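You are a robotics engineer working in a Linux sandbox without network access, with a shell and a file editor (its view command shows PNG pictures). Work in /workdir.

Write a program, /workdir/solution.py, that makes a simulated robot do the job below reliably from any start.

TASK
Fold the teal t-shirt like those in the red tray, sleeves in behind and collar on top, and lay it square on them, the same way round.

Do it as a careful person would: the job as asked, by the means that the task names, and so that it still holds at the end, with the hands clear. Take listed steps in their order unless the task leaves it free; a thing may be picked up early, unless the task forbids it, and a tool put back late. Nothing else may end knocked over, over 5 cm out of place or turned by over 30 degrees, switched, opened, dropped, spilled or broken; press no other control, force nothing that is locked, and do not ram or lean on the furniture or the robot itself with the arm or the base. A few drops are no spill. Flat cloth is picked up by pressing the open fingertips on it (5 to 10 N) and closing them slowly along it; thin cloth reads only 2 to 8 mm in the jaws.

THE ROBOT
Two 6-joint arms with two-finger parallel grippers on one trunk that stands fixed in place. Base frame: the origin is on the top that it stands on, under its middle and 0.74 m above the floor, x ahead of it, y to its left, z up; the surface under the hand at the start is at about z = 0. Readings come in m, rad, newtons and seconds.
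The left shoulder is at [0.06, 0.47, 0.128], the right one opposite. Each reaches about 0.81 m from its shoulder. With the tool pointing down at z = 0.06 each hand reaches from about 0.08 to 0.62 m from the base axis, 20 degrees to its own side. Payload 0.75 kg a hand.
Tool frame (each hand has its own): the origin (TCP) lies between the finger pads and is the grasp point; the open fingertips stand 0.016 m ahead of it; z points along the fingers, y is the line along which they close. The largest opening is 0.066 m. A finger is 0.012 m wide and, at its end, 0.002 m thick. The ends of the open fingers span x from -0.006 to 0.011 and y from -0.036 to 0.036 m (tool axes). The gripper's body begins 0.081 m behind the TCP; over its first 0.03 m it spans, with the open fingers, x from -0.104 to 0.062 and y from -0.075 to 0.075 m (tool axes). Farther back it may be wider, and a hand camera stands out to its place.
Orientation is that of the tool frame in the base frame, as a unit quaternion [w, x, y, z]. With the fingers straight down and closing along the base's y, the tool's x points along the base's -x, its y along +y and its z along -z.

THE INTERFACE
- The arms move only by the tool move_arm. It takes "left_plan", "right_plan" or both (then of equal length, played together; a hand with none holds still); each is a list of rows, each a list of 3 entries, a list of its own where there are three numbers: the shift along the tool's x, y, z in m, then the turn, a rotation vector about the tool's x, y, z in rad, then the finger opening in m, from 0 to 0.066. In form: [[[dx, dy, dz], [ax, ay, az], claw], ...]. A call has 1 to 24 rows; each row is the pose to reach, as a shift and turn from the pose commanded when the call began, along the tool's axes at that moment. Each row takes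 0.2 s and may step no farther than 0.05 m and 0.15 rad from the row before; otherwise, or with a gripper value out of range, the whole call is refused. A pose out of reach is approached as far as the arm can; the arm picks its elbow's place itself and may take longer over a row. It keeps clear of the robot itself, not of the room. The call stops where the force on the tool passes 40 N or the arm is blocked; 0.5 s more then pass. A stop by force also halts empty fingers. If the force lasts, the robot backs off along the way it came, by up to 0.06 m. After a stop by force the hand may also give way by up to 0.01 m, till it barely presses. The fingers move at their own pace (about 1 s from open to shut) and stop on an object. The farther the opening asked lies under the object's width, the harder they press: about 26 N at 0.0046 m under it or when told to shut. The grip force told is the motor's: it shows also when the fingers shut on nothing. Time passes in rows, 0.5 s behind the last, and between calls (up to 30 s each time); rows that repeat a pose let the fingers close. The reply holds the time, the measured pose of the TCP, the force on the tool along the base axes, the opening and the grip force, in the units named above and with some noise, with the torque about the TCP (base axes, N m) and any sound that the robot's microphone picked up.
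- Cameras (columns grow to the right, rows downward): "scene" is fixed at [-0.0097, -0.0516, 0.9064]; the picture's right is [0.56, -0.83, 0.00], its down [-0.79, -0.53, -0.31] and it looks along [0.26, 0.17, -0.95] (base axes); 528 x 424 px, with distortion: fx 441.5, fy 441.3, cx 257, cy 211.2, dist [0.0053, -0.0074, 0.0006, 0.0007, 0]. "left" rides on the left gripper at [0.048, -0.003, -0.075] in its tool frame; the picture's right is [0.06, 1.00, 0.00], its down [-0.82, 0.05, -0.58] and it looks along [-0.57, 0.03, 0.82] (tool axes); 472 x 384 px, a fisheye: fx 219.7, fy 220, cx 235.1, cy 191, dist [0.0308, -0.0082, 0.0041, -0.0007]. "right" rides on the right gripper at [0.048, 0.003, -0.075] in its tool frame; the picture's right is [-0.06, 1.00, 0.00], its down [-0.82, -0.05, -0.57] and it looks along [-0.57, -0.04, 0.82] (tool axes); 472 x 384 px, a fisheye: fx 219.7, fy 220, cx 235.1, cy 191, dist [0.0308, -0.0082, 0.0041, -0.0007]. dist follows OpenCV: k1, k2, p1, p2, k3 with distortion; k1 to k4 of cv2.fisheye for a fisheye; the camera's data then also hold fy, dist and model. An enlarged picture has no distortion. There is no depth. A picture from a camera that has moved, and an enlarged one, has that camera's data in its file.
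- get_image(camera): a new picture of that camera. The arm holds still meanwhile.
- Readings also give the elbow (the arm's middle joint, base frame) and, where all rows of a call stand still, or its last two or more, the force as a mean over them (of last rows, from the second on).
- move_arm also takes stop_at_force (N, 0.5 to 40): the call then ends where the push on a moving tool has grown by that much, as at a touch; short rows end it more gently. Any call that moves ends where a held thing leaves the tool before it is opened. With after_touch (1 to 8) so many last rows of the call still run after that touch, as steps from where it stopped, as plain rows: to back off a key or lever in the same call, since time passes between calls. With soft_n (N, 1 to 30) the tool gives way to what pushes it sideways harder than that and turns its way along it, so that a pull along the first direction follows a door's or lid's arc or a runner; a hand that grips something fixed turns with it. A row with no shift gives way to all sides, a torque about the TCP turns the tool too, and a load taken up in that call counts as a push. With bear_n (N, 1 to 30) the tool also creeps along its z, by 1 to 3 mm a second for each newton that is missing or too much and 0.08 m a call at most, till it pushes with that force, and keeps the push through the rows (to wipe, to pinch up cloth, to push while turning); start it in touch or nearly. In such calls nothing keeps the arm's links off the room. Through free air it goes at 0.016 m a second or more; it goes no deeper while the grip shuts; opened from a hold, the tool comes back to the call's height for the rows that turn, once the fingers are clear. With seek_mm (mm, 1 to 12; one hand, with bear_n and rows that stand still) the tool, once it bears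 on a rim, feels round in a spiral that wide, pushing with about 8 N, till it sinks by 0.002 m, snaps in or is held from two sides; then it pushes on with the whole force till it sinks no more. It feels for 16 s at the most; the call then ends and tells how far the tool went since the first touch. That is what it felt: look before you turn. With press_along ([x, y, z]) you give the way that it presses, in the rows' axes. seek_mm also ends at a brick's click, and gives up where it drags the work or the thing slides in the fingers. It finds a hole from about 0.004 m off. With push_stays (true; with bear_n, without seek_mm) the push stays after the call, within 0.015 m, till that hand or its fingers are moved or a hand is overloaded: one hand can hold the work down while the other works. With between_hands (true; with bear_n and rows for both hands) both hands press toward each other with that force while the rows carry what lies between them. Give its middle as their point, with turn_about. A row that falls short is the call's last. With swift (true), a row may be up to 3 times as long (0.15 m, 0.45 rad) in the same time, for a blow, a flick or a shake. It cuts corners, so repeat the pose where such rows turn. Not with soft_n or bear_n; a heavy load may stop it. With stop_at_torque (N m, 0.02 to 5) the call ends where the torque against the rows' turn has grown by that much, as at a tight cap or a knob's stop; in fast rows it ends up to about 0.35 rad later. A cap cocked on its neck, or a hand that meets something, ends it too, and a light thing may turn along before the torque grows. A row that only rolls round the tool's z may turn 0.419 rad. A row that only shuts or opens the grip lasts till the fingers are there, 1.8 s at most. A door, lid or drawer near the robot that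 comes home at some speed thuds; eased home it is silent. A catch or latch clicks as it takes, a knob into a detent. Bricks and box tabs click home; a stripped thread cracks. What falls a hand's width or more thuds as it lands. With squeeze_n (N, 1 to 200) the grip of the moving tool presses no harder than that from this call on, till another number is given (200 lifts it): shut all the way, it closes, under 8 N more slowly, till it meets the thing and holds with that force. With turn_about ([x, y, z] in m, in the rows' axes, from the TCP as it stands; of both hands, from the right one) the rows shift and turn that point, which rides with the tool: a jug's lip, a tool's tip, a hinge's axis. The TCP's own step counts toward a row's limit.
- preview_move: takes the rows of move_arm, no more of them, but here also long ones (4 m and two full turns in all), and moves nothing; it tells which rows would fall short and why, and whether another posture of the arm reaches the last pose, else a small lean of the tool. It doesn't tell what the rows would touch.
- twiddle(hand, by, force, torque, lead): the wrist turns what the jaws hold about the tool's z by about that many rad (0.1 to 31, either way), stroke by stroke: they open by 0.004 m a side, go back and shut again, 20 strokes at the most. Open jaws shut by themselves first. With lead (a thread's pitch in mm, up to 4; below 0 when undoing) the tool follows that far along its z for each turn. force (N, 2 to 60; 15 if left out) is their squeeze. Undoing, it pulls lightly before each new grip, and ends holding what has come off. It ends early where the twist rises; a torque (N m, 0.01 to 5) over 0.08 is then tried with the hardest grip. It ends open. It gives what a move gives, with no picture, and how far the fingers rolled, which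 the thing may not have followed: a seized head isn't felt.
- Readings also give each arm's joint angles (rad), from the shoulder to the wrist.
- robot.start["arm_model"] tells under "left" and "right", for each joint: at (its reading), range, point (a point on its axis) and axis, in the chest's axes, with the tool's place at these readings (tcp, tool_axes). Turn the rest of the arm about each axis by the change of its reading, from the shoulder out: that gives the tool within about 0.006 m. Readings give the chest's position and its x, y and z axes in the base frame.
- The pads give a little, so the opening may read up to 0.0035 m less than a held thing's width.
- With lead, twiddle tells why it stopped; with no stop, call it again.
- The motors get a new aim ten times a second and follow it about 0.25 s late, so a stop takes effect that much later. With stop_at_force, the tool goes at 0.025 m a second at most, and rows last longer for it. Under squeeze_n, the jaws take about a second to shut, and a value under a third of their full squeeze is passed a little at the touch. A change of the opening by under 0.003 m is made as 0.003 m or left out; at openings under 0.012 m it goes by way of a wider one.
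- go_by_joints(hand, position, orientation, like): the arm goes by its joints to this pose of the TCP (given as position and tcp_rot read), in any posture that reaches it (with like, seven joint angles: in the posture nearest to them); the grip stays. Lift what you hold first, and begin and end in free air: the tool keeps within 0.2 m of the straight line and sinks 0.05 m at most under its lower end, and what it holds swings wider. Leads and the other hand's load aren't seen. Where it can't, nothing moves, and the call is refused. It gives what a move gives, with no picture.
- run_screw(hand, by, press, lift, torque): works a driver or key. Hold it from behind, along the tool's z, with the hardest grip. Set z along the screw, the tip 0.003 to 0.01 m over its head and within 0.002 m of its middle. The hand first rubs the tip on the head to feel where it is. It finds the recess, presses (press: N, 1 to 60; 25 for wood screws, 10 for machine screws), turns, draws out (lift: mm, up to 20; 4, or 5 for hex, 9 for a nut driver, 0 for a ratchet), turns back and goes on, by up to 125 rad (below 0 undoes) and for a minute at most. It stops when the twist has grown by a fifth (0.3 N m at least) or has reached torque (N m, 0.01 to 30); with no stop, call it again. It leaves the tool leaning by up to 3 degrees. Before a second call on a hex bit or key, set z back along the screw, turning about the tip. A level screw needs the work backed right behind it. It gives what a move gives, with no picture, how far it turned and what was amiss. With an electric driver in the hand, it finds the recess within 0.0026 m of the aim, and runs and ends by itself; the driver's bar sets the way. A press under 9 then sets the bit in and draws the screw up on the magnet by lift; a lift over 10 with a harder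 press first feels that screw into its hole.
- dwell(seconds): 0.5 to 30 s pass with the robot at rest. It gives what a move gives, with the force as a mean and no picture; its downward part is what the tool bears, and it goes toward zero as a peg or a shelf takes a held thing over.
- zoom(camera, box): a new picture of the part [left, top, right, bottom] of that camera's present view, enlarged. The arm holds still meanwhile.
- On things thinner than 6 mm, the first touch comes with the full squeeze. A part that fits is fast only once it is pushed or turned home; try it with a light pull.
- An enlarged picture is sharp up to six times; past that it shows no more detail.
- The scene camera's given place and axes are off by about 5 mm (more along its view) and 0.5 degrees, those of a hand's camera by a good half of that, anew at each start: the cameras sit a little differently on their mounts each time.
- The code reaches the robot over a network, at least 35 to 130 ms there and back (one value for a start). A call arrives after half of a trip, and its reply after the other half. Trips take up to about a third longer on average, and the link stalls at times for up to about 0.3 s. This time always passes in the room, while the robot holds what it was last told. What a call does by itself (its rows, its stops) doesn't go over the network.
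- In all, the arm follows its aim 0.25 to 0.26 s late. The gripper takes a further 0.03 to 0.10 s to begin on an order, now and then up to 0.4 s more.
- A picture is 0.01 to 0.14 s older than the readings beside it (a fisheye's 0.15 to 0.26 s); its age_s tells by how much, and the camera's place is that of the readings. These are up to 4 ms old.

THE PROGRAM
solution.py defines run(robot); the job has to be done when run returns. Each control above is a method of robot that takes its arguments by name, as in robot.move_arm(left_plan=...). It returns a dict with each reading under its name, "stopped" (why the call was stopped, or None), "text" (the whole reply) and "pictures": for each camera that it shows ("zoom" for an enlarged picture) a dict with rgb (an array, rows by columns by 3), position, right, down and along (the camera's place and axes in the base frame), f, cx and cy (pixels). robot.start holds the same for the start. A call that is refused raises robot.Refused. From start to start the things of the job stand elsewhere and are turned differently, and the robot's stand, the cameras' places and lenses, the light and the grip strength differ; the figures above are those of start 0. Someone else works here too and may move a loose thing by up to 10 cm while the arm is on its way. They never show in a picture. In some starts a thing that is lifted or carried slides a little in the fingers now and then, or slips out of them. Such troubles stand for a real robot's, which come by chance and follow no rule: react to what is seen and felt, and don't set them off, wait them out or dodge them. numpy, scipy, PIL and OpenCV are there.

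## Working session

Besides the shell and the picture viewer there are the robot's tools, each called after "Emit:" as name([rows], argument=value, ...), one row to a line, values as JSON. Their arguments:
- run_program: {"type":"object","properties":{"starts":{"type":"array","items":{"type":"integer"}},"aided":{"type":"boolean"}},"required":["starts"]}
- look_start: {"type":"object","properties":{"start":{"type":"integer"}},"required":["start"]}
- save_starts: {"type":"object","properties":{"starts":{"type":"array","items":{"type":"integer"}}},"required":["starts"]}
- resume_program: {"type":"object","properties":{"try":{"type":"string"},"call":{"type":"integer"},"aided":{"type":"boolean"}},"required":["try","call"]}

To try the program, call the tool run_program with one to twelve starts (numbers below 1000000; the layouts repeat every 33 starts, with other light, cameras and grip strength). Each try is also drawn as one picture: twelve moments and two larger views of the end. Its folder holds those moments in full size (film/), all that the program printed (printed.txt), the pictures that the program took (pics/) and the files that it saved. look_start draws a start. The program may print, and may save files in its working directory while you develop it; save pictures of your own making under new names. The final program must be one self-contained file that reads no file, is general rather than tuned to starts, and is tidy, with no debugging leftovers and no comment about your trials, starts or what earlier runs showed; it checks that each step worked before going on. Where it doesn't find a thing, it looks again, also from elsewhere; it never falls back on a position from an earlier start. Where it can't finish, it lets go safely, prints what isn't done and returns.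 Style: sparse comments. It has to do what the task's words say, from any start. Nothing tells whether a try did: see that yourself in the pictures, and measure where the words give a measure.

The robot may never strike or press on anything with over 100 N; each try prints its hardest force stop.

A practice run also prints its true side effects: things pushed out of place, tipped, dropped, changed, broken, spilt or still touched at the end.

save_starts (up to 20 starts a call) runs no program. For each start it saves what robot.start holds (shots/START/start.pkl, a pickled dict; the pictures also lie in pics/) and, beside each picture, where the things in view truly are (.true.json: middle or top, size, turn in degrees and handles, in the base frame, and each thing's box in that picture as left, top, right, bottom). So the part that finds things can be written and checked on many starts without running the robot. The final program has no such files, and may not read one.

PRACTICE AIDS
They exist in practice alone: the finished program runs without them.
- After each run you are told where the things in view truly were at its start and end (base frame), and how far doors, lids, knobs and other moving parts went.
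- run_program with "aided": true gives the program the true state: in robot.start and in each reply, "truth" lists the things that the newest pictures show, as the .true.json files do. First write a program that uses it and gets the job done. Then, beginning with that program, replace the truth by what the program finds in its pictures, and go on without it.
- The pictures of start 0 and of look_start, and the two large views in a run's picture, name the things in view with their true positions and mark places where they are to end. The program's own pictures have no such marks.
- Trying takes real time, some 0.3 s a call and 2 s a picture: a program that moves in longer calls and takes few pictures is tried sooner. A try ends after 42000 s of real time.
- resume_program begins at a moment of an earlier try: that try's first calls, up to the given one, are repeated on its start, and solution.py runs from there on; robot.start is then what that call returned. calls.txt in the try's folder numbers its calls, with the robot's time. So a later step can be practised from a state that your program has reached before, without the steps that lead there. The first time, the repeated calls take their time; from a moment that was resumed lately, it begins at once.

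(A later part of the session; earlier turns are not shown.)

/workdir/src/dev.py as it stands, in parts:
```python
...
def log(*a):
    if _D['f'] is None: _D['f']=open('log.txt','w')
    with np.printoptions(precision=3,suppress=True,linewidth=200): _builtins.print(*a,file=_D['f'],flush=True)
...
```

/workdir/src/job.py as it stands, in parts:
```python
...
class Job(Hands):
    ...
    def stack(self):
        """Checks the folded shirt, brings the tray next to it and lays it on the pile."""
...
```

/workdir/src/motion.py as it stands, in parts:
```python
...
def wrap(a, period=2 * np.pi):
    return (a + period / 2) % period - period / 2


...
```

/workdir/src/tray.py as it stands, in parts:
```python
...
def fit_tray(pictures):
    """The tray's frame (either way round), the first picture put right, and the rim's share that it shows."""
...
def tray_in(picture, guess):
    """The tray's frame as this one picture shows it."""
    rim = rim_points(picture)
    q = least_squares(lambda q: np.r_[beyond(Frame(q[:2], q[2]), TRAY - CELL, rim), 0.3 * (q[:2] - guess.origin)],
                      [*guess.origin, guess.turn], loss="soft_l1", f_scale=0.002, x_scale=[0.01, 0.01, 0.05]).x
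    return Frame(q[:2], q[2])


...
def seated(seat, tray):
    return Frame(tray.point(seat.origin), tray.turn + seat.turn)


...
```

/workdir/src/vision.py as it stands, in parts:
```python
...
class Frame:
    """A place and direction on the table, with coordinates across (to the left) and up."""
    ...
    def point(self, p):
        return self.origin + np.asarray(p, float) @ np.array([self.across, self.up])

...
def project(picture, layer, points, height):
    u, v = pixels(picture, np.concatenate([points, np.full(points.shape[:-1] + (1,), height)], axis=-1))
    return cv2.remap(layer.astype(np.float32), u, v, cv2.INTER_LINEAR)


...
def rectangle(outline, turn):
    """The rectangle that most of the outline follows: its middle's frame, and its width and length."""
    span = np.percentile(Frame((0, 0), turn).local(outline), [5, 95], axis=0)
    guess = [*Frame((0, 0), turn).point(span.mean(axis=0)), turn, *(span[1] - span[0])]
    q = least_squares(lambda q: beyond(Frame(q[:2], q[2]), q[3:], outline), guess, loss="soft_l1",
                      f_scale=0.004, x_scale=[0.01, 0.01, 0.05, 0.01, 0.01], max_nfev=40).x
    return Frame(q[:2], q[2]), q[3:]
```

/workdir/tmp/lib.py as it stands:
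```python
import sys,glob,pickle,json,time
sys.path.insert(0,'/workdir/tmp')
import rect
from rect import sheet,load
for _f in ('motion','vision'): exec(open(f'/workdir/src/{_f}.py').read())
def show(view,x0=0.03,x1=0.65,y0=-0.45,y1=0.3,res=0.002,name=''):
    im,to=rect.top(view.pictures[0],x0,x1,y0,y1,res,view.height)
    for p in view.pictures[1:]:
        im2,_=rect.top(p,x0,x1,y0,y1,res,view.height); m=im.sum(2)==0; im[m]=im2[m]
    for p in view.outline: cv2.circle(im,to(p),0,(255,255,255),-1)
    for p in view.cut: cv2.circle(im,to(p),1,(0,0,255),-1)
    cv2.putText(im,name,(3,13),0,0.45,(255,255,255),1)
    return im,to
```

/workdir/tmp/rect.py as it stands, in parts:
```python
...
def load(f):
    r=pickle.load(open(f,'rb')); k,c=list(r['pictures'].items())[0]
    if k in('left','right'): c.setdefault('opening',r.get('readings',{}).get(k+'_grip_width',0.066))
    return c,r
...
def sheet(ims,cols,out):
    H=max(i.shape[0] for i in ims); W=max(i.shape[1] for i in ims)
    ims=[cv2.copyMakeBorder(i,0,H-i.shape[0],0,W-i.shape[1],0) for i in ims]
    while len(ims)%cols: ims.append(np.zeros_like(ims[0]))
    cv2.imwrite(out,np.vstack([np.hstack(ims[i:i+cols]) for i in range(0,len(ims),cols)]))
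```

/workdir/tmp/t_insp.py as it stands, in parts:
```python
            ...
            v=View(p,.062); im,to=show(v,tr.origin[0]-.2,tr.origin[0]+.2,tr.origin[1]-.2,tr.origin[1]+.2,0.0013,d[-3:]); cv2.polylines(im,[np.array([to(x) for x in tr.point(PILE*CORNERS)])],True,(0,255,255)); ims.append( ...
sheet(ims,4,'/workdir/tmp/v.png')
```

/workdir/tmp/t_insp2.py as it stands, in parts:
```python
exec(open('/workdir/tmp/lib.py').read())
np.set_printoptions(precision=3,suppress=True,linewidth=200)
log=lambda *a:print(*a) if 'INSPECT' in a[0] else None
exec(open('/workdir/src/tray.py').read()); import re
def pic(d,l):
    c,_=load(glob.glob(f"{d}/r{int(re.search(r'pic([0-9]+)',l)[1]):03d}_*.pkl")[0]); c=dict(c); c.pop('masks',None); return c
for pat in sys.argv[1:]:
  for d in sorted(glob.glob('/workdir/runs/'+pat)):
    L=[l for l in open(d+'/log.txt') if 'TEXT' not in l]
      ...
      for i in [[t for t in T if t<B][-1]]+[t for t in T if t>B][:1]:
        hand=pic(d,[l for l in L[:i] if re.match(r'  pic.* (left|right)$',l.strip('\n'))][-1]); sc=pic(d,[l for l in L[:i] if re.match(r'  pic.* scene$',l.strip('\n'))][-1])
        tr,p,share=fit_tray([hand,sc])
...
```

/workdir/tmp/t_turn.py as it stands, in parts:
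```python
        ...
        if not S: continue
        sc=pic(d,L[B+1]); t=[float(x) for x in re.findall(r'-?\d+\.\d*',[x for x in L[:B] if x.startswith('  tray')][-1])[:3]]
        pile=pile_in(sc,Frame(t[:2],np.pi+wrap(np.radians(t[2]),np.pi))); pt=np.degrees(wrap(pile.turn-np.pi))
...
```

Emit:
run_program(starts=[495,502,510,497,499,501,504,507,512,514,519,526], aided=false)

```text
start 495: the program ran to its end; ended at 747 s after 530 calls; force stops 0; side effects: none; picture: runs/027_start495/film.png
truly, at the start (base frame, m): teal t-shirt middle [0.205, 0.037, 0.032], its own corners (two of the hem, then the upper outer ends) [[0.126, 0.032, 0.001], [0.198, 0.041, 0.001], [0.255, -0.061, 0.001], [0.149, 0.114, 0.001]], the middle of its top edge [0.289, 0.015, 0.005], 21% lying open; folded yellow t-shirt middle [0.162, -0.238, 0.035], turned -97.0 degrees; folded white t-shirt middle [0.161, -0.24, 0.014], turned -99.0 degrees; red linen tray middle [0.16, -0.234, 0.007], turned -98.0 degrees
truly, at the end (base frame, m): teal t-shirt middle [0.347, 0.103, 0.008], its own corners (two of the hem, then the upper outer ends) [[0.169, -0.072, 0.003], [0.187, 0.178, 0.002], [0.403, 0.322, 0.008], [0.464, -0.096, 0.008]], the middle of its top edge [0.396, 0.159, 0.006], 69% lying open; folded yellow t-shirt middle [0.16, -0.245, 0.035], turned -99.0 degrees; folded white t-shirt middle [0.158, -0.247, 0.014], turned -102.0 degrees; red linen tray middle [0.157, -0.241, 0.007], turned -100.0 degrees
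Setback: the shirt does not lie square on the pile
Setback: the shirt could not be laid flat
Not done: the shirt is not folded and stacked
Not as it should be: the shirt does not lie square on the pile

start 502: the program ran to its end; ended at 467 s after 310 calls; force stops 0; side effects: none; picture: runs/027_start502/film.png
truly, at the start (base frame, m): teal t-shirt middle [0.22, 0.065, 0.032], its own corners (two of the hem, then the upper outer ends) [[0.146, 0.093, 0.001], [0.216, 0.071, 0.001], [0.226, -0.045, 0.001], [0.201, 0.158, 0.001]], the middle of its top edge [0.288, 0.011, 0.005], 21% lying open; folded yellow t-shirt middle [0.189, -0.217, 0.035], turned -77.0 degrees; folded white t-shirt middle [0.188, -0.208, 0.014], turned -79.0 degrees; red linen tray middle [0.186, -0.215, 0.007], turned -78.0 degrees
truly, at the end (base frame, m): teal t-shirt middle [0.186, -0.204, 0.059], its own corners (two of the hem, then the upper outer ends) [[0.267, -0.172, 0.055], [0.278, -0.207, 0.055], [0.186, -0.292, 0.054], [0.124, -0.129, 0.063]], the middle of its top edge [0.304, -0.182, 0.047], 27% lying open; folded yellow t-shirt middle [0.204, -0.204, 0.035], turned -78.0 degrees; folded white t-shirt middle [0.204, -0.195, 0.014], turned -81.0 degrees; red linen tray middle [0.201, -0.201, 0.007], turned -80.0 degrees

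start 510: the program ran to its end; ended at 450 s after 307 calls; force stops 0; side effects: none; picture: runs/027_start510/film.png
truly, at the start (base frame, m): teal t-shirt middle [0.225, 0.056, 0.032], its own corners (two of the hem, then the upper outer ends) [[0.146, 0.062, 0.001], [0.219, 0.06, 0.001], [0.261, -0.049, 0.001], [0.182, 0.14, 0.001]], the middle of its top edge [0.305, 0.022, 0.005], 21% lying open; folded yellow t-shirt middle [0.185, -0.22, 0.035], turned -78.0 degrees; folded white t-shirt middle [0.184, -0.21, 0.014], turned -80.0 degrees; red linen tray middle [0.182, -0.217, 0.007], turned -79.0 degrees
truly, at the end (base frame, m): teal t-shirt middle [0.175, -0.194, 0.058], its own corners (two of the hem, then the upper outer ends) [[0.262, -0.177, 0.054], [0.257, -0.215, 0.055], [0.182, -0.232, 0.06], [0.122, -0.14, 0.059]], the middle of its top edge [0.292, -0.175, 0.047], 30% lying open; folded yellow t-shirt middle [0.193, -0.196, 0.035], turned -81.0 degrees; folded white t-shirt middle [0.193, -0.187, 0.014], turned -83.0 degrees; red linen tray middle [0.189, -0.194, 0.007], turned -82.0 degrees

start 497: the program ran to its end; ended at 302 s after 207 calls; force stops 0; side effects: none; picture: runs/027_start497/film.png
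truly, at the start (base frame, m): teal t-shirt middle [0.281, -0.073, 0.032], its own corners (two of the hem, then the upper outer ends) [[0.36, -0.076, 0.001], [0.287, -0.077, 0.001], [0.242, 0.03, 0.001], [0.328, -0.155, 0.001]], the middle of its top edge [0.2, -0.042, 0.005], 21% lying open; folded yellow t-shirt middle [0.313, 0.336, 0.035], turned 81.0 degrees; folded white t-shirt middle [0.315, 0.338, 0.014], turned 78.0 degrees; red linen tray middle [0.316, 0.333, 0.007], turned 80.0 degrees
truly, at the end (base frame, m): teal t-shirt middle [0.33, 0.315, 0.059], its own corners (two of the hem, then the upper outer ends) [[0.266, 0.313, 0.062], [0.255, 0.369, 0.057], [0.326, 0.344, 0.053], [0.306, 0.24, 0.058]], the middle of its top edge [0.218, 0.341, 0.047], 30% lying open; folded yellow t-shirt middle [0.315, 0.325, 0.035], turned 79.0 degrees; folded white t-shirt middle [0.317, 0.325, 0.014], turned 76.0 degrees; red linen tray middle [0.317, 0.321, 0.007], turned 78.0 degrees

start 499: the program ran to its end; ended at 233 s after 174 calls; force stops 0; side effects: none; picture: runs/027_start499/film.png
truly, at the start (base frame, m): teal t-shirt middle [0.323, -0.081, 0.032], its own corners (two of the hem, then the upper outer ends) [[0.397, -0.051, 0.001], [0.331, -0.082, 0.001], [0.245, -0.003, 0.001], [0.4, -0.136, 0.001]], the middle of its top edge [0.236, -0.086, 0.005], 20% lying open; folded yellow t-shirt middle [0.39, 0.221, 0.035], turned 94.0 degrees; folded white t-shirt middle [0.39, 0.216, 0.014], turned 91.0 degrees; red linen tray middle [0.393, 0.218, 0.007], turned 93.0 degrees
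truly, at the end (base frame, m): teal t-shirt middle [0.406, 0.21, 0.059], its own corners (two of the hem, then the upper outer ends) [[0.344, 0.185, 0.054], [0.344, 0.217, 0.054], [0.416, 0.262, 0.06], [0.381, 0.144, 0.061]], the middle of its top edge [0.286, 0.216, 0.047], 28% lying open; folded yellow t-shirt middle [0.387, 0.211, 0.035], turned 91.0 degrees; folded white t-shirt middle [0.389, 0.207, 0.014], turned 88.0 degrees; red linen tray middle [0.39, 0.208, 0.007], turned 90.0 degrees

start 501: the program ran to its end; ended at 230 s after 162 calls; force stops 0; side effects: none; picture: runs/027_start501/film.png
truly, at the start (base frame, m): teal t-shirt middle [0.416, 0.083, 0.032], its own corners (two of the hem, then the upper outer ends) [[0.495, 0.084, 0.001], [0.422, 0.079, 0.001], [0.37, 0.183, 0.001], [0.468, 0.004, 0.001]], the middle of its top edge [0.333, 0.109, 0.005], 21% lying open; folded yellow t-shirt middle [0.364, 0.329, 0.035], turned 106.0 degrees; folded white t-shirt middle [0.365, 0.32, 0.014], turned 103.0 degrees; red linen tray middle [0.367, 0.327, 0.007], turned 104.0 degrees
truly, at the end (base frame, m): teal t-shirt middle [0.381, 0.314, 0.059], its own corners (two of the hem, then the upper outer ends) [[0.315, 0.294, 0.06], [0.29, 0.329, 0.055], [0.374, 0.378, 0.06], [0.394, 0.256, 0.063]], the middle of its top edge [0.274, 0.281, 0.047], 29% lying open; folded yellow t-shirt middle [0.367, 0.313, 0.035], turned 106.0 degrees; folded white t-shirt middle [0.369, 0.305, 0.014], turned 104.0 degrees; red linen tray middle [0.371, 0.311, 0.007], turned 105.0 degrees

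start 504: the program ran to its end; ended at 257 s after 188 calls; force stops 0; side effects: none; picture: runs/027_start504/film.png
truly, at the start (base frame, m): teal t-shirt middle [0.257, -0.011, 0.032], its own corners (two of the hem, then the upper outer ends) [[0.336, -0.006, 0.001], [0.264, -0.015, 0.001], [0.206, 0.086, 0.001], [0.313, -0.087, 0.001]], the middle of its top edge [0.173, 0.01, 0.005], 20% lying open; folded yellow t-shirt middle [0.355, 0.313, 0.035], turned 94.0 degrees; folded white t-shirt middle [0.355, 0.308, 0.014], turned 91.0 degrees; red linen tray middle [0.358, 0.31, 0.007], turned 93.0 degrees
truly, at the end (base frame, m): teal t-shirt middle [0.354, 0.303, 0.058], its own corners (two of the hem, then the upper outer ends) [[0.294, 0.278, 0.054], [0.285, 0.335, 0.057], [0.331, 0.301, 0.058], [0.349, 0.291, 0.058]], the middle of its top edge [0.234, 0.294, 0.038], 32% lying open; red linen tray middle [0.351, 0.297, 0.007], turned 90.0 degrees

start 507: the program ran to its end; ended at 369 s after 307 calls; force stops 0; side effects: none; picture: runs/027_start507/film.png
truly, at the start (base frame, m): teal t-shirt middle [0.357, -0.087, 0.032], its own corners (two of the hem, then the upper outer ends) [[0.429, -0.053, 0.001], [0.364, -0.088, 0.001], [0.274, -0.013, 0.001], [0.436, -0.138, 0.001]], the middle of its top edge [0.27, -0.097, 0.005], 20% lying open; folded yellow t-shirt middle [0.408, 0.234, 0.035], turned 95.0 degrees; folded white t-shirt middle [0.408, 0.228, 0.014], turned 92.0 degrees; red linen tray middle [0.411, 0.231, 0.007], turned 94.0 degrees
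truly, at the end (base frame, m): teal t-shirt middle [0.409, 0.222, 0.059], its own corners (two of the hem, then the upper outer ends) [[0.332, 0.206, 0.055], [0.335, 0.269, 0.057], [0.411, 0.23, 0.059], [0.429, 0.176, 0.064]], the middle of its top edge [0.289, 0.217, 0.047], 32% lying open; folded yellow t-shirt middle [0.39, 0.221, 0.035], turned 91.0 degrees; folded white t-shirt middle [0.392, 0.218, 0.014], turned 88.0 degrees; red linen tray middle [0.393, 0.218, 0.007], turned 90.0 degrees

start 512: the program ran to its end; ended at 210 s after 160 calls; force stops 0; side effects: none; picture: runs/027_start512/film.png
truly, at the start (base frame, m): teal t-shirt middle [0.306, -0.056, 0.032], its own corners (two of the hem, then the upper outer ends) [[0.377, -0.02, 0.001], [0.314, -0.056, 0.001], [0.222, 0.015, 0.001], [0.387, -0.105, 0.001]], the middle of its top edge [0.22, -0.068, 0.005], 20% lying open; folded yellow t-shirt middle [0.318, 0.303, 0.035], turned 87.0 degrees; folded white t-shirt middle [0.32, 0.303, 0.014], turned 85.0 degrees; red linen tray middle [0.321, 0.3, 0.007], turned 86.0 degrees
truly, at the end (base frame, m): teal t-shirt middle [0.342, 0.285, 0.057], its own corners (two of the hem, then the upper outer ends) [[0.274, 0.266, 0.054], [0.278, 0.32, 0.054], [0.339, 0.28, 0.066], [0.308, 0.278, 0.06]], the middle of its top edge [0.218, 0.289, 0.047], 31% lying open; folded yellow t-shirt middle [0.327, 0.295, 0.035], turned 84.0 degrees; folded white t-shirt middle [0.329, 0.297, 0.014], turned 82.0 degrees; red linen tray middle [0.329, 0.292, 0.007], turned 83.0 degrees

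start 514: the program ran to its end; ended at 525 s after 424 calls; force stops 1, the hardest at 45 N; side effects: none; picture: runs/027_start514/film.png
truly, at the start (base frame, m): teal t-shirt middle [0.293, -0.123, 0.032], its own corners (two of the hem, then the upper outer ends) [[0.371, -0.11, 0.001], [0.3, -0.126, 0.001], [0.234, -0.029, 0.001], [0.355, -0.194, 0.001]], the middle of its top edge [0.207, -0.108, 0.005], 20% lying open; folded yellow t-shirt middle [0.364, 0.289, 0.035], turned 102.0 degrees; folded white t-shirt middle [0.364, 0.279, 0.014], turned 99.0 degrees; red linen tray middle [0.367, 0.286, 0.007], turned 100.0 degrees
truly, at the end (base frame, m): teal t-shirt middle [0.393, 0.27, 0.057], its own corners (two of the hem, then the upper outer ends) [[0.31, 0.264, 0.052], [0.313, 0.324, 0.055], [0.42, 0.294, 0.051], [0.385, 0.256, 0.055]], the middle of its top edge [0.269, 0.263, 0.047], 32% lying open; folded yellow t-shirt middle [0.374, 0.271, 0.035], turned 95.0 degrees; folded white t-shirt middle [0.373, 0.264, 0.014], turned 92.0 degrees; red linen tray middle [0.38, 0.268, 0.007], turned 94.0 degrees
Not done: the tray could not be slid into place

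start 519: the program ran to its end; ended at 322 s after 232 calls; force stops 0; side effects: none; picture: runs/027_start519/film.png
truly, at the start (base frame, m): teal t-shirt middle [0.298, -0.092, 0.032], its own corners (two of the hem, then the upper outer ends) [[0.377, -0.101, 0.001], [0.304, -0.096, 0.001], [0.267, 0.014, 0.001], [0.339, -0.177, 0.001]], the middle of its top edge [0.22, -0.055, 0.005], 20% lying open; folded yellow t-shirt middle [0.354, 0.235, 0.035], turned 69.0 degrees; folded white t-shirt middle [0.356, 0.228, 0.014], turned 67.0 degrees; red linen tray middle [0.356, 0.231, 0.007], turned 68.0 degrees
truly, at the end (base frame, m): teal t-shirt middle [0.371, 0.227, 0.059], its own corners (two of the hem, then the upper outer ends) [[0.282, 0.247, 0.054], [0.297, 0.293, 0.054], [0.366, 0.229, 0.064], [0.386, 0.175, 0.062]], the middle of its top edge [0.259, 0.259, 0.05], 30% lying open; folded yellow t-shirt middle [0.352, 0.235, 0.035], turned 67.0 degrees; folded white t-shirt middle [0.354, 0.226, 0.014], turned 64.0 degrees; red linen tray middle [0.354, 0.231, 0.007], turned 66.0 degrees

start 526: the program ran to its end; ended at 286 s after 212 calls; force stops 0; side effects: none; picture: runs/027_start526/film.png
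truly, at the start (base frame, m): teal t-shirt middle [0.434, -0.06, 0.032], its own corners (two of the hem, then the upper outer ends) [[0.513, -0.053, 0.001], [0.441, -0.064, 0.001], [0.381, 0.036, 0.001], [0.492, -0.135, 0.001]], the middle of its top edge [0.35, -0.041, 0.005], 21% lying open; folded yellow t-shirt middle [0.408, 0.333, 0.035], turned 104.0 degrees; folded white t-shirt middle [0.409, 0.324, 0.014], turned 101.0 degrees; red linen tray middle [0.411, 0.331, 0.007], turned 102.0 degrees
truly, at the end (base frame, m): teal t-shirt middle [0.421, 0.331, 0.058], its own corners (two of the hem, then the upper outer ends) [[0.361, 0.29, 0.057], [0.346, 0.341, 0.054], [0.406, 0.333, 0.063], [0.43, 0.268, 0.065]], the middle of its top edge [0.304, 0.297, 0.047], 33% lying open; folded yellow t-shirt middle [0.402, 0.328, 0.035], turned 107.0 degrees; folded white t-shirt middle [0.404, 0.321, 0.014], turned 105.0 degrees; red linen tray middle [0.406, 0.326, 0.007], turned 106.0 degrees
```

```bash
cd /workdir; ls runs | grep 027; for d in runs/027_*; do echo "== ${d##*start}"; grep -v TEXT $d/log.txt | grep -E 'LOOK folded|INSPECT|slant|steer|SETB|GAVE|MISSED' | cut -c1-140; done
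```

```text
027_start495
027_start497
027_start499
027_start501
027_start502
027_start504
027_start507
027_start510
027_start512
027_start514
027_start519
027_start526
== 495
LOOK folded 0.0445 1 bundle [0.235 0.084] -0.8 [0.201 0.224] 0.012 -0.03 0.0065 rumples 1568
  slant -1.2 pile [ 0.354 -0.195] 181.9
  steer -0.086 [-0.008 -0.008] -9.4 share 0.32
  steer -0.107 [-0.004 -0.003] -6.7 share 0.39
  INSPECT [ 0.009 -0.01 ] -2.4 [0.197 0.215] off 0.019 out 0.022 flaps 0.022 rumples 876
SETBACK the shirt does not lie square on the pile 510.8 None
SETBACK the shirt could not be laid flat 636.5 None
GAVE UP Traceback (most recent call last):
  INSPECT [0.319 0.094] 12.0 [0.305 0.26 ] off 0.401 out 0.043 flaps 0.242 rumples 6472
== 497
LOOK folded 0.0426 1 bundle [ 0.237 -0.085] -3.7 [0.196 0.217] 0.011 -0.018 0.0048 rumples 104
  slant -2.2 pile [0.342 0.173] 183.6
  steer -0.086 [-0.001 -0.   ] -3.3 share 0.52
  steer -0.107 [0.002 0.006] -3.1 share 0.41
  INSPECT [ 0.001 -0.008] -1.6 [0.197 0.212] off 0.017 out 0.01 flaps 0.01 rumples 80
  INSPECT [-0.    -0.008] -1.6 [0.197 0.213] off 0.017 out 0.011 flaps 0.011 rumples 160
== 499
LOOK folded 0.0388 1 bundle [ 0.232 -0.09 ] 0.2 [0.172 0.226] 0.013 -0.017 0.0059 rumples 280
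  slant -1.0 pile [0.351 0.177] 181.6
  steer -0.086 [-0.003  0.   ] 2.7 share 0.45
  steer -0.107 [-0.003  0.005] -2.0 share 0.41
  INSPECT [-0.001 -0.008] -0.2 [0.175 0.217] off 0.012 out 0.012 flaps 0.012 rumples 72
  INSPECT [-0.001 -0.008] -0.2 [0.175 0.218] off 0.012 out 0.011 flaps 0.011 rumples 20
== 501
LOOK folded 0.0393 1 bundle [ 0.234 -0.088] -4.2 [0.182 0.214] 0.011 -0.014 0.0047 rumples 264
  slant -0.7 pile [0.356 0.185] 179.4
  steer -0.086 [-0.001  0.001] 1.3 share 0.55
  steer -0.107 [0.001 0.004] -0.7 share 0.48
  INSPECT [ 0.001 -0.004] -2.6 [0.192 0.207] off 0.018 out 0.012 flaps 0.012 rumples 64
  INSPECT [ 0.002 -0.005] -2.7 [0.193 0.207] off 0.019 out 0.01 flaps 0.01 rumples 48
== 502
LOOK folded 0.0388 1 bundle [0.255 0.081] 1.9 [0.179 0.218] 0.011 -0.017 0.0055 rumples 176
  slant -0.9 pile [ 0.362 -0.199] 179.6
  steer -0.086 [-0.002 -0.002] -2.1 share 0.53
  steer -0.107 [-0.001 -0.002] -3.1 share 0.5
  INSPECT [ 0.004 -0.005] -2.3 [0.172 0.208] off 0.017 out 0.008 flaps 0.008 rumples 316
  INSPECT [ 0.008 -0.003] -0.8 [0.177 0.203] off 0.015 out 0.01 flaps 0.01 rumples 1396
== 504
LOOK folded 0.043 1 bundle [ 0.251 -0.066] 1.9 [0.193 0.222] 0.016 -0.017 0.0065 rumples 124
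  slant 5.9 pile [0.354 0.206] 180.8
  steer -0.086 [-0.001 -0.   ] 6.8 share 0.33
  steer -0.107 [-0.     0.007] 1.3 share 0.32
  INSPECT [-0.005  0.002] 1.9 [0.199 0.212] off 0.013 out 0.01 flaps 0.01 rumples 68
  INSPECT [-0.005  0.002] 1.9 [0.2   0.213] off 0.014 out 0.008 flaps 0.008 rumples 12
== 507
LOOK folded 0.0448 1 bundle [ 0.24  -0.106] 3.1 [0.2   0.224] 0.012 -0.019 0.0055 rumples 48
  slant -0.5 pile [0.354 0.18 ] 181.0
  steer -0.086 [-0.    -0.002] 6.7 share 0.43
  steer -0.107 [0.    0.002] 4.1 share 0.51
  INSPECT [-0.    -0.008] 2.4 [0.202 0.213] off 0.019 out 0.012 flaps 0.012 rumples 92
  INSPECT [-0.    -0.009] 2.7 [0.202 0.214] off 0.019 out 0.01 flaps 0.01 rumples 84
== 510
LOOK folded 0.0435 1 bundle [0.265 0.057] -1.5 [0.204 0.214] 0.009 -0.022 0.0055 rumples 1104
  slant -3.6 pile [ 0.345 -0.237] 178.0
  steer -0.086 [-0.002 -0.01 ] -10.0 share 0.43
  steer -0.107 [ 0.001 -0.001] -3.3 share 0.47
  INSPECT [ 0.005 -0.006] 0.4 [0.197 0.206] off 0.016 out 0.006 flaps 0.006 rumples 12
  INSPECT [ 0.008 -0.002] -0.1 [0.2   0.204] off 0.013 out 0.008 flaps 0.008 rumples 384
== 512
LOOK folded 0.0428 1 bundle [ 0.249 -0.098] -2.9 [0.189 0.227] 0.012 -0.017 0.0058 rumples 204
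  slant -1.4 pile [0.347 0.185] 186.3
  steer -0.086 [ 0.    -0.001] 1.5 share 0.47
  steer -0.107 [0.001 0.002] 0.0 share 0.59
  INSPECT [ 0.007 -0.007] 2.1 [0.194 0.222] off 0.013 out 0.01 flaps 0.01 rumples 16
  INSPECT [ 0.006 -0.005] 2.6 [0.194 0.222] off 0.014 out 0.01 flaps 0.01 rumples 4
== 514
MISSED the fingers shut on nothing
MISSED the fingers shut on nothing
LOOK folded 0.046 1 bundle [ 0.217 -0.129] -7.7 [0.21 0.22] 0.007 -0.024 0.0048 rumples 204
  slant -6.9 pile [0.382 0.15 ] 179.7
  steer -0.086 [ 0.016 -0.005] -1.1 share 0.68
  steer -0.107 [ 0.    -0.001] -4.5 share 0.62
  INSPECT [-0.002 -0.004] -6.9 [0.212 0.212] off 0.025 out 0.008 flaps 0.008 rumples 300
GAVE UP Traceback (most recent call last):
== 519
LOOK folded 0.0419 1 bundle [ 0.258 -0.083] 1.1 [0.196 0.213] 0.011 -0.015 0.0039 rumples 12
  slant 0.9 pile [0.345 0.198] 182.3
  steer -0.086 [ 0.017 -0.011] 8.2 share 0.57
  steer -0.107 [ 0.001 -0.008] 10.4 share 0.42
  INSPECT [-0.002 -0.01 ] 2.8 [0.202 0.207] off 0.024 out 0.01 flaps 0.014 rumples 112
  INSPECT [-0.    -0.009] 2.5 [0.202 0.21 ] off 0.022 out 0.01 flaps 0.014 rumples 32
== 526
MISSED the fingers shut on nothing
MISSED the fingers shut on nothing
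MISSED the fingers shut on nothing
LOOK folded 0.0469 1 bundle [ 0.265 -0.127] 1.0 [0.207 0.227] 0.008 -0.016 0.004 rumples 0
  slant -2.4 pile [0.36  0.163] 180.7
  steer -0.086 [0.003 0.001] 1.3 share 0.51
  steer -0.107 [0.    0.003] -1.4 share 0.54
  INSPECT [ 0.003 -0.009] -2.0 [0.212 0.221] off 0.018 out 0.011 flaps 0.011 rumples 4
  INSPECT [ 0.002 -0.009] -1.5 [0.211 0.219] off 0.016 out 0.011 flaps 0.011 rumples 4
```

```bash
cd /workdir; cat > tmp/placed2.py <<'EOF'
# after each placement: the rim-fitted hand picture and the scene zoom, in the pile's frame
exec(open('/workdir/tmp/lib.py').read()); log=lambda *a:None
exec(open('/workdir/src/tray.py').read()); import re
def pic(d,l):
    c,_=load(glob.glob(f"{d}/r{int(re.search(r'pic([0-9]+)',l)[1]):03d}_*.pkl")[0]); c=dict(c); c.pop('masks',None); return c
ims=[]
def draw(c,pile,name):
    st=np.arange(-.16,.16,.00125); P=np.stack(np.meshgrid(-st,st),-1)
    im=np.dstack([project(c,c['rgb'][...,k],pile.point(P*[-1,1]),.058) for k in (2,1,0)]).astype(np.uint8).copy()
    to=lambda p:tuple(np.round((np.asarray(p)+.16)/.00125).astype(int).tolist())
    cv2.rectangle(im,to((-.0945,-.1145)),to((.0945,.1145)),(255,255,255),1); cv2.rectangle(im,to((-.1195,-.1395)),to((.1195,.1395)),(0,255,255),1)
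    cv2.putText(im,name,(3,13),0,.45,(255,255,255),1); ims.append(im)
for pat in sys.argv[1:]:
  for d in sorted(glob.glob('/workdir/runs/'+pat)):
    L=[l.rstrip() for l in open(d+'/log.txt') if 'TEXT' not in l]
    for i,l in enumerate(L):
        if 'INSPECT' in l and any('steer' in x for x in L[max(i-26,0):i]):
            hand=pic(d,[x for x in L[:i] if re.match(r'  pic.* (left|right)$',x)][-1]); sc=pic(d,[x for x in L[:i] if re.match(r'  pic.* scene$',x)][-1])
            tr,p,share=fit_tray([hand,sc]); tr=Frame(tr.origin,np.pi+wrap(tr.turn,np.pi))
            s=[float(x) for x in re.findall(r'-?\d+\.\d*',[x for x in L[:i] if x.startswith('  seat')][-1])]; seat=Frame(s[:2],np.radians(s[2]))
            draw(p,seated(seat,tr),d[-3:]+' hand')
            z=[x for x in L[i:i+8] if 'Zend' in x]
            draw(pic(d,z[0]) if z else sc,seated(seat,tray_in(sc,tr)),d[-3:]+' scene')
sheet(ims,6,'/workdir/tmp/v.png')
EOF
rm -f tmp/v.png; python3 tmp/placed2.py '027_*'
```

```text
(no output)
```

View /workdir/tmp/v.png

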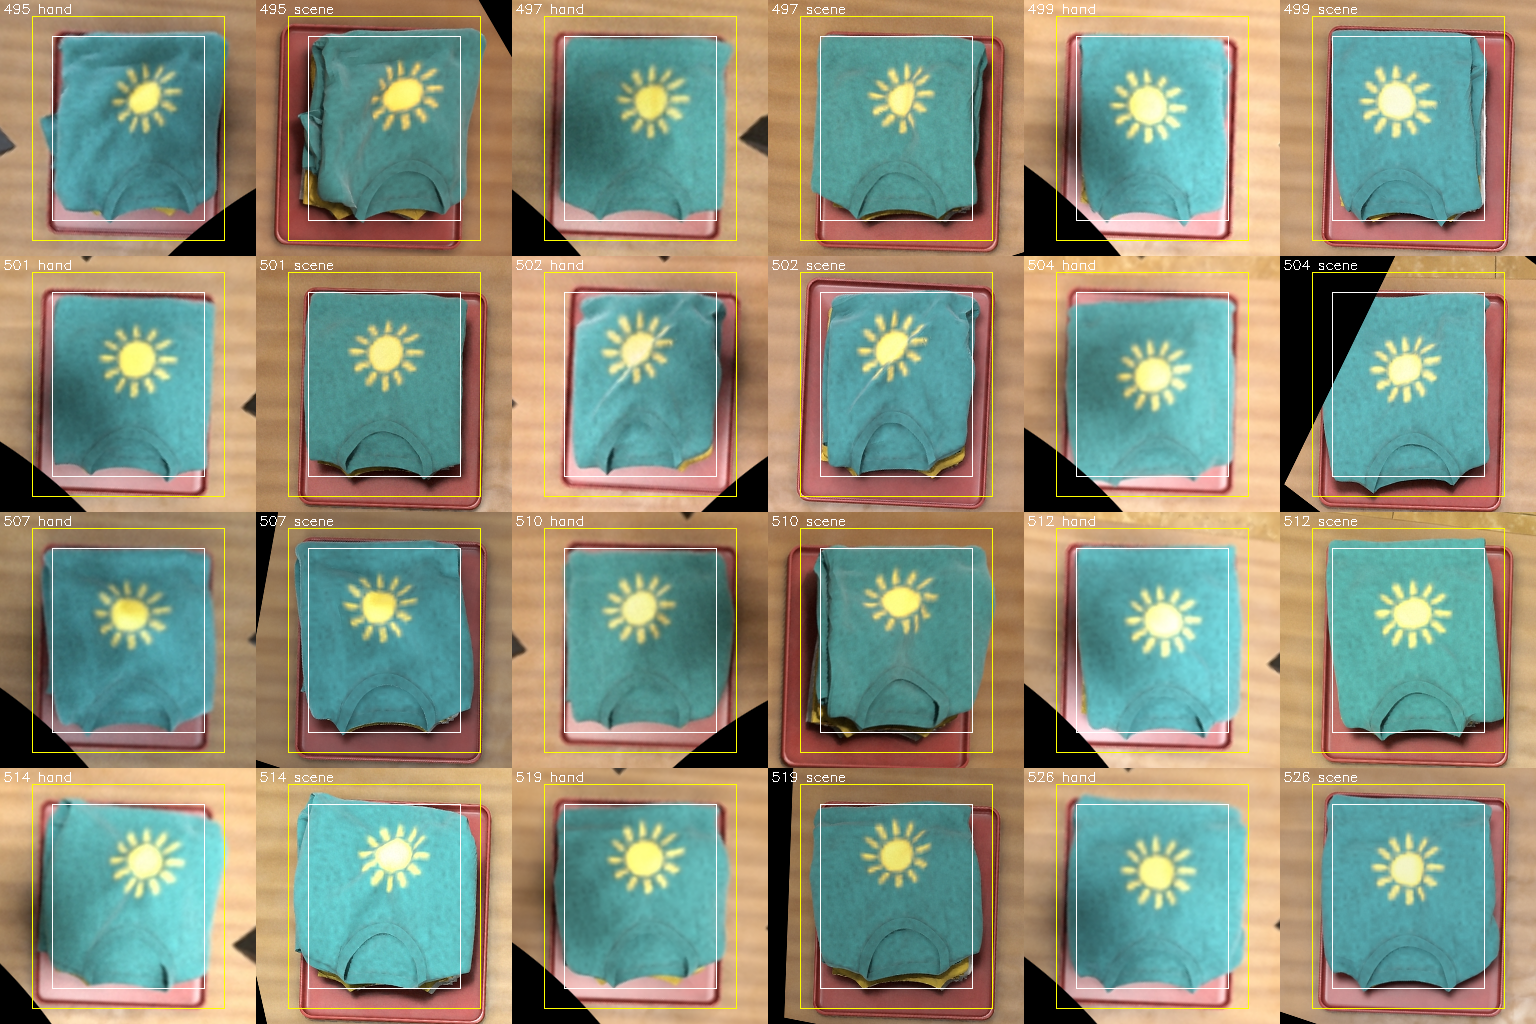

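```bash
cd /workdir; grep -v TEXT runs/027_start514/log.txt | awk '/^  mv/{match($0,/t=[0-9.]+/); t=substr($0,RSTART,RLENGTH)} /^LOOK|MISSED|SETB|GAVE|  rim|  low|  tray|INSPECT/{print t, $0}' | cut -c1-150; grep TEXT runs/027_start514/log.txt | grep -v -E 'TEXT +[a-z_ ]*$' | cut -c1-260 | sort | uniq -c | sort -rn | head -8
```

```text
t=6.2   tray [0.366 0.285] 10.6 [ 0.707  0.758 -2.027  0.253  0.445 -1.363 -0.651  0.628  0.287 -0.253 -0.445 -0.478] [420, 279] 0.86
t=9.2   rim [0.08  0.145] [0.366 0.35 ] -0.25 38 0.003363699046117871
t=10.4   low [0.08  0.147] [0.366 0.35 ] -0.25 37 0.0034801572848552897
t=23.5   tray [0.37 0.33] -10.5 [ 0.314  0.932 -2.084  0.272  0.355 -1.285 -0.882  0.459  0.411 -0.271 -0.355 -0.198] [478, 228] 0.98
t=26.6 LOOK s 0.0287 1 hem 0.0 ['heaped']
t=55.2 LOOK s 0.0992 1 hem 0.9129876 ['heaped', 'spread']
t=69.7 MISSED the fingers shut on nothing
t=76.6 LOOK s 0.0984 1 hem 0.8438338 ['heaped', 'spread']
t=99.4 LOOK s 0.1363 1 hem 0.9536261 ['heaped', 'spread', 'laid']
t=116.5 MISSED the fingers shut on nothing
t=123.6 LOOK s 0.1363 1 hem 0.9205636 ['heaped', 'spread', 'laid']
t=145.8 LOOK s 0.1338 1 hem 0.97516894 ['heaped', 'spread', 'laid', 'laid']
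t=181.9 LOOK f 0.0978 1
t=211.7 LOOK f 0.0718 1
t=233.4 LOOK folded 0.046 1 bundle [ 0.217 -0.129] -7.7 [0.21 0.22] 0.007 -0.024 0.0048 rumples 204
t=235.5   tray [0.371 0.33 ] -10.5 [ 0.365  0.898 -2.099  0.29   0.397 -1.357 -0.903  0.423  0.397 -0.289 -0.397 -0.179] [469, 230] 0.96
t=239.3   rim [0.08  0.145] [0.36  0.147] 0.25 40 -0.0014192583549421378
t=240.4   low [0.08  0.144] [0.36  0.147] 0.25 38 0.00066154770064418
t=254.7   tray [0.37  0.141] 177.9 [ 0.95   0.617 -2.218  0.447  0.654 -0.988 -0.518  0.952  0.304 -0.446 -0.654  0.006] [477, 501] 0.98
t=258.5 LOOK bundle 0.046 1
t=287.2   tray [0.372 0.141] 178.0 [ 0.934  0.367 -2.263  0.3    0.365 -0.557 -0.716  0.741  0.381 -0.3   -0.365 -0.012] [268, 340] 0.54
t=287.2   INSPECT [-0.002 -0.004] -6.9 [0.212 0.212] off 0.025 out 0.008 flaps 0.008 rumples 300
t=294.7   rim [0.08  0.145] [0.366 0.285] 0.29 41 0.0005598465633701866
t=295.9   low [0.08  0.145] [0.366 0.285] 0.29 41 0.002558673593824362
t=308.8   tray [0.382 0.261] 6.3 [ 0.725  0.857 -2.17   0.267  0.296 -1.045 -0.738  0.578  0.428 -0.267 -0.296 -0.321] [293, 247] 0.6
t=311.8   rim [0.08  0.145] [0.366 0.285] 0.1 39 0.0024966956817416563
t=313.1   low [0.08  0.146] [0.366 0.285] 0.1 38 0.0023865778465763515
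t=325.0   tray [0.384 0.267] 4.6 [ 0.764  0.474 -2.125 -0.147  0.076 -0.612 -0.587  0.441  0.234  0.147 -0.076 -0.461] [177, 245] 0.35
t=327.9   rim [0.08  0.145] [0.366 0.285] 0.14 40 0.006240037938138238
t=329.2   low [0.08  0.149] [0.366 0.285] 0.14 38 0.006240037938138238
t=341.4   tray [0.385 0.267] 4.1 [ 0.847  0.518 -2.102 -0.187  0.099 -0.645 -0.572  0.384  0.188  0.188 -0.099 -0.48 ] [181, 247] 0.35
t=344.2   rim [0.08  0.145] [0.366 0.285] 0.15 38 0.006321565394757089
t=345.4   low [0.08  0.149] [0.366 0.285] 0.15 39 0.005966516020687707
t=357.7   tray [0.385 0.268] 4.0 [ 0.784  0.473 -2.343 -0.199  0.084 -0.649 -0.619  0.346  0.23   0.199 -0.084 -0.468] [175, 249] 0.34
t=360.5   rim [0.08  0.145] [0.366 0.285] 0.15 40 0.006466938228077854
t=361.8   low [0.08  0.149] [0.366 0.285] 0.15 40 0.006326186302228726
t=374.3   tray [0.382 0.27 ] 4.7 [ 0.808  0.536 -2.285 -0.176  0.124 -0.527 -0.532  0.413  0.214  0.176 -0.124 -0.552] [172, 247] 0.34
t=377.3   rim [0.08  0.145] [0.366 0.285] 0.14 38 0.00527457874007875
t=378.5   low [0.08  0.148] [0.366 0.285] 0.14 38 0.006271231790688836
t=390.6   tray [0.383 0.269] 4.0 [ 0.789  0.47  -2.217 -0.16   0.119 -0.55  -0.649  0.388  0.217  0.16  -0.119 -0.479] [173, 253] 0.34
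t=393.4   rim [0.08  0.145] [0.366 0.285] 0.15 40 0.005967230680476082
t=394.6   low [0.08  0.149] [0.366 0.285] 0.15 39 0.006036471501280893
t=406.7   tray [0.383 0.269] 4.1 [ 0.844  0.514 -2.337 -0.206  0.119 -0.592 -0.422  0.441  0.205  0.206 -0.119 -0.633] [174, 248] 0.34
t=409.6   rim [0.08  0.145] [0.366 0.285] 0.15 39 0.004996369135626649
t=410.8   low [0.08  0.148] [0.366 0.285] 0.15 40 0.006065681386910035
t=423.8   tray [0.38  0.266] 4.2 [ 0.572  0.755 -2.25   0.232  0.331 -0.792 -0.681  0.58   0.399 -0.232 -0.331 -0.344] [301, 250] 0.62
t=426.6   rim [0.08  0.145] [0.366 0.285] 0.15 38 0.0015596299003086678
t=427.8   low [0.08  0.146] [0.366 0.285] 0.15 39 0.0024117407408062175
t=440.0   tray [0.384 0.266] 3.6 [ 0.768  0.493 -2.276 -0.224  0.091 -0.71  -0.713  0.356  0.195  0.224 -0.091 -0.496] [175, 256] 0.35
t=442.9   rim [0.08  0.145] [0.366 0.285] 0.16 38 0.006190873576336728
t=444.1   low [0.08  0.149] [0.366 0.285] 0.16 38 0.0075615402707131935
t=456.2   tray [0.384 0.266] 3.0 [ 0.789  0.602 -2.178 -0.197  0.044 -0.701 -0.701  0.566  0.224  0.197 -0.043 -0.578] [175, 262] 0.35
t=458.9   rim [0.08  0.145] [0.366 0.285] 0.18 39 0.00517331721667233
t=460.2   low [0.08  0.148] [0.366 0.285] 0.18 39 0.0050674110597943856
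t=472.4   tray [0.383 0.267] 4.0 [ 0.798  0.521 -2.353 -0.175  0.058 -0.769 -0.676  0.421  0.264  0.175 -0.058 -0.433] [163, 252] 0.33
t=475.3   rim [0.08  0.145] [0.366 0.285] 0.15 39 0.0050934885320297885
t=476.6   low [0.08  0.148] [0.366 0.285] 0.15 39 0.006203957574060115
t=488.7   tray [0.382 0.267] 3.8 [ 0.81   0.549 -2.178 -0.146  0.108 -0.592 -0.523  0.535  0.228  0.146 -0.107 -0.63 ] [170, 262] 0.34
t=491.3   rim [0.08  0.145] [0.366 0.285] 0.16 40 0.0048812689022538075
t=492.6   low [0.08  0.148] [0.366 0.285] 0.16 38 0.005012914882785657
t=504.9   tray [0.385 0.265] 3.5 [ 0.743  0.494 -2.302 -0.19   0.063 -0.681 -0.886  0.38   0.24   0.19  -0.063 -0.408] [173, 273] 0.34
t=507.8   rim [0.08  0.145] [0.366 0.285] 0.16 39 0.007180066514541561
t=509.0   low [0.08  0.149] [0.366 0.285] 0.16 40 0.006222785585909538
t=521.2   tray [0.378 0.267] 4.3 [ 0.576  0.808 -2.217  0.265  0.278 -0.936 -0.858  0.631  0.445 -0.265 -0.278 -0.322] [303, 266] 0.61
t=521.2 GAVE UP Traceback (most recent call last):
      1    TEXT  w: [0.2251, -0.3706, 0.3661] left joints allow a turn about the tool's z of: [3.84, -2.269] right joints allow a turn about the tool's z of: [2.443, -3.491] chest position: [-0.0001, -0.0001, 0.1279] chest axes: [[1.0, 0.0, 0.0], [0.0, 1.0, 0.0], [0.0
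      1    TEXT  s: [-0.257, -0.534, 0.0, 2.176, -0.002, 1.513, -0.255] right_elbow: [-0.0382, -0.444, 0.4171] left joints allow a turn about the tool's z of: [4.014, -1.92] chest position: [-0.0001, -0.0001, 0.1279] chest axes: [[1.0, 0.0, 0.0], [0.0, 1.0, 0.0], [0.0
      1    TEXT  es: [-0.255, -0.536, 0.0, 2.173, -0.005, 1.52, -0.26] right_elbow: [-0.0388, -0.4442, 0.416] left joints allow a turn about the tool's z of: [4.363, -1.571] chest position: [-0.0001, -0.0001, 0.1279] chest axes: [[1.0, 0.0, 0.0], [0.0, 1.0, 0.0], [0.0
      1    TEXT  bow: [0.1832, -0.4109, 0.402] left joints allow a turn about the tool's z of: [1.92, -4.014] right joints allow a turn about the tool's z of: [4.014, -1.92] chest position: [-0.0001, -0.0001, 0.1279] chest axes: [[1.0, 0.0, 0.0], [0.0, 1.0, 0.0], [0.0
      1    TEXT  : [0.2301, -0.2758, 0.2929] left joints allow a turn about the tool's z of: [1.571, -4.363] right joints allow a turn about the tool's z of: [3.665, -2.269] chest position: [-0.0001, -0.0001, 0.1279] chest axes: [[1.0, 0.0, 0.0], [0.0, 1.0, 0.0], [0.0
      1    TEXT  1.644, 0.002, 1.154, 0.41] right_elbow: [0.2139, -0.403, 0.3829] left joints allow a turn about the tool's z of: [3.665, -2.269] right joints allow a turn about the tool's z of: [2.618, -3.316] chest position: [-0.0001, -0.0001, 0.1279] chest axes: [[
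      1    TEXT  -0.0001, -0.0001, 0.1279] chest axes: [[1.0, 0.0, 0.0001], [0.0, 1.0, -0.0001], [-0.0001, 0.0001, 1.0]] stops so far: 1, the hardest at 45 N stopped in row 1 (left hand): the force on the tool passed its limit at 45 N (the readings are from after the 
```

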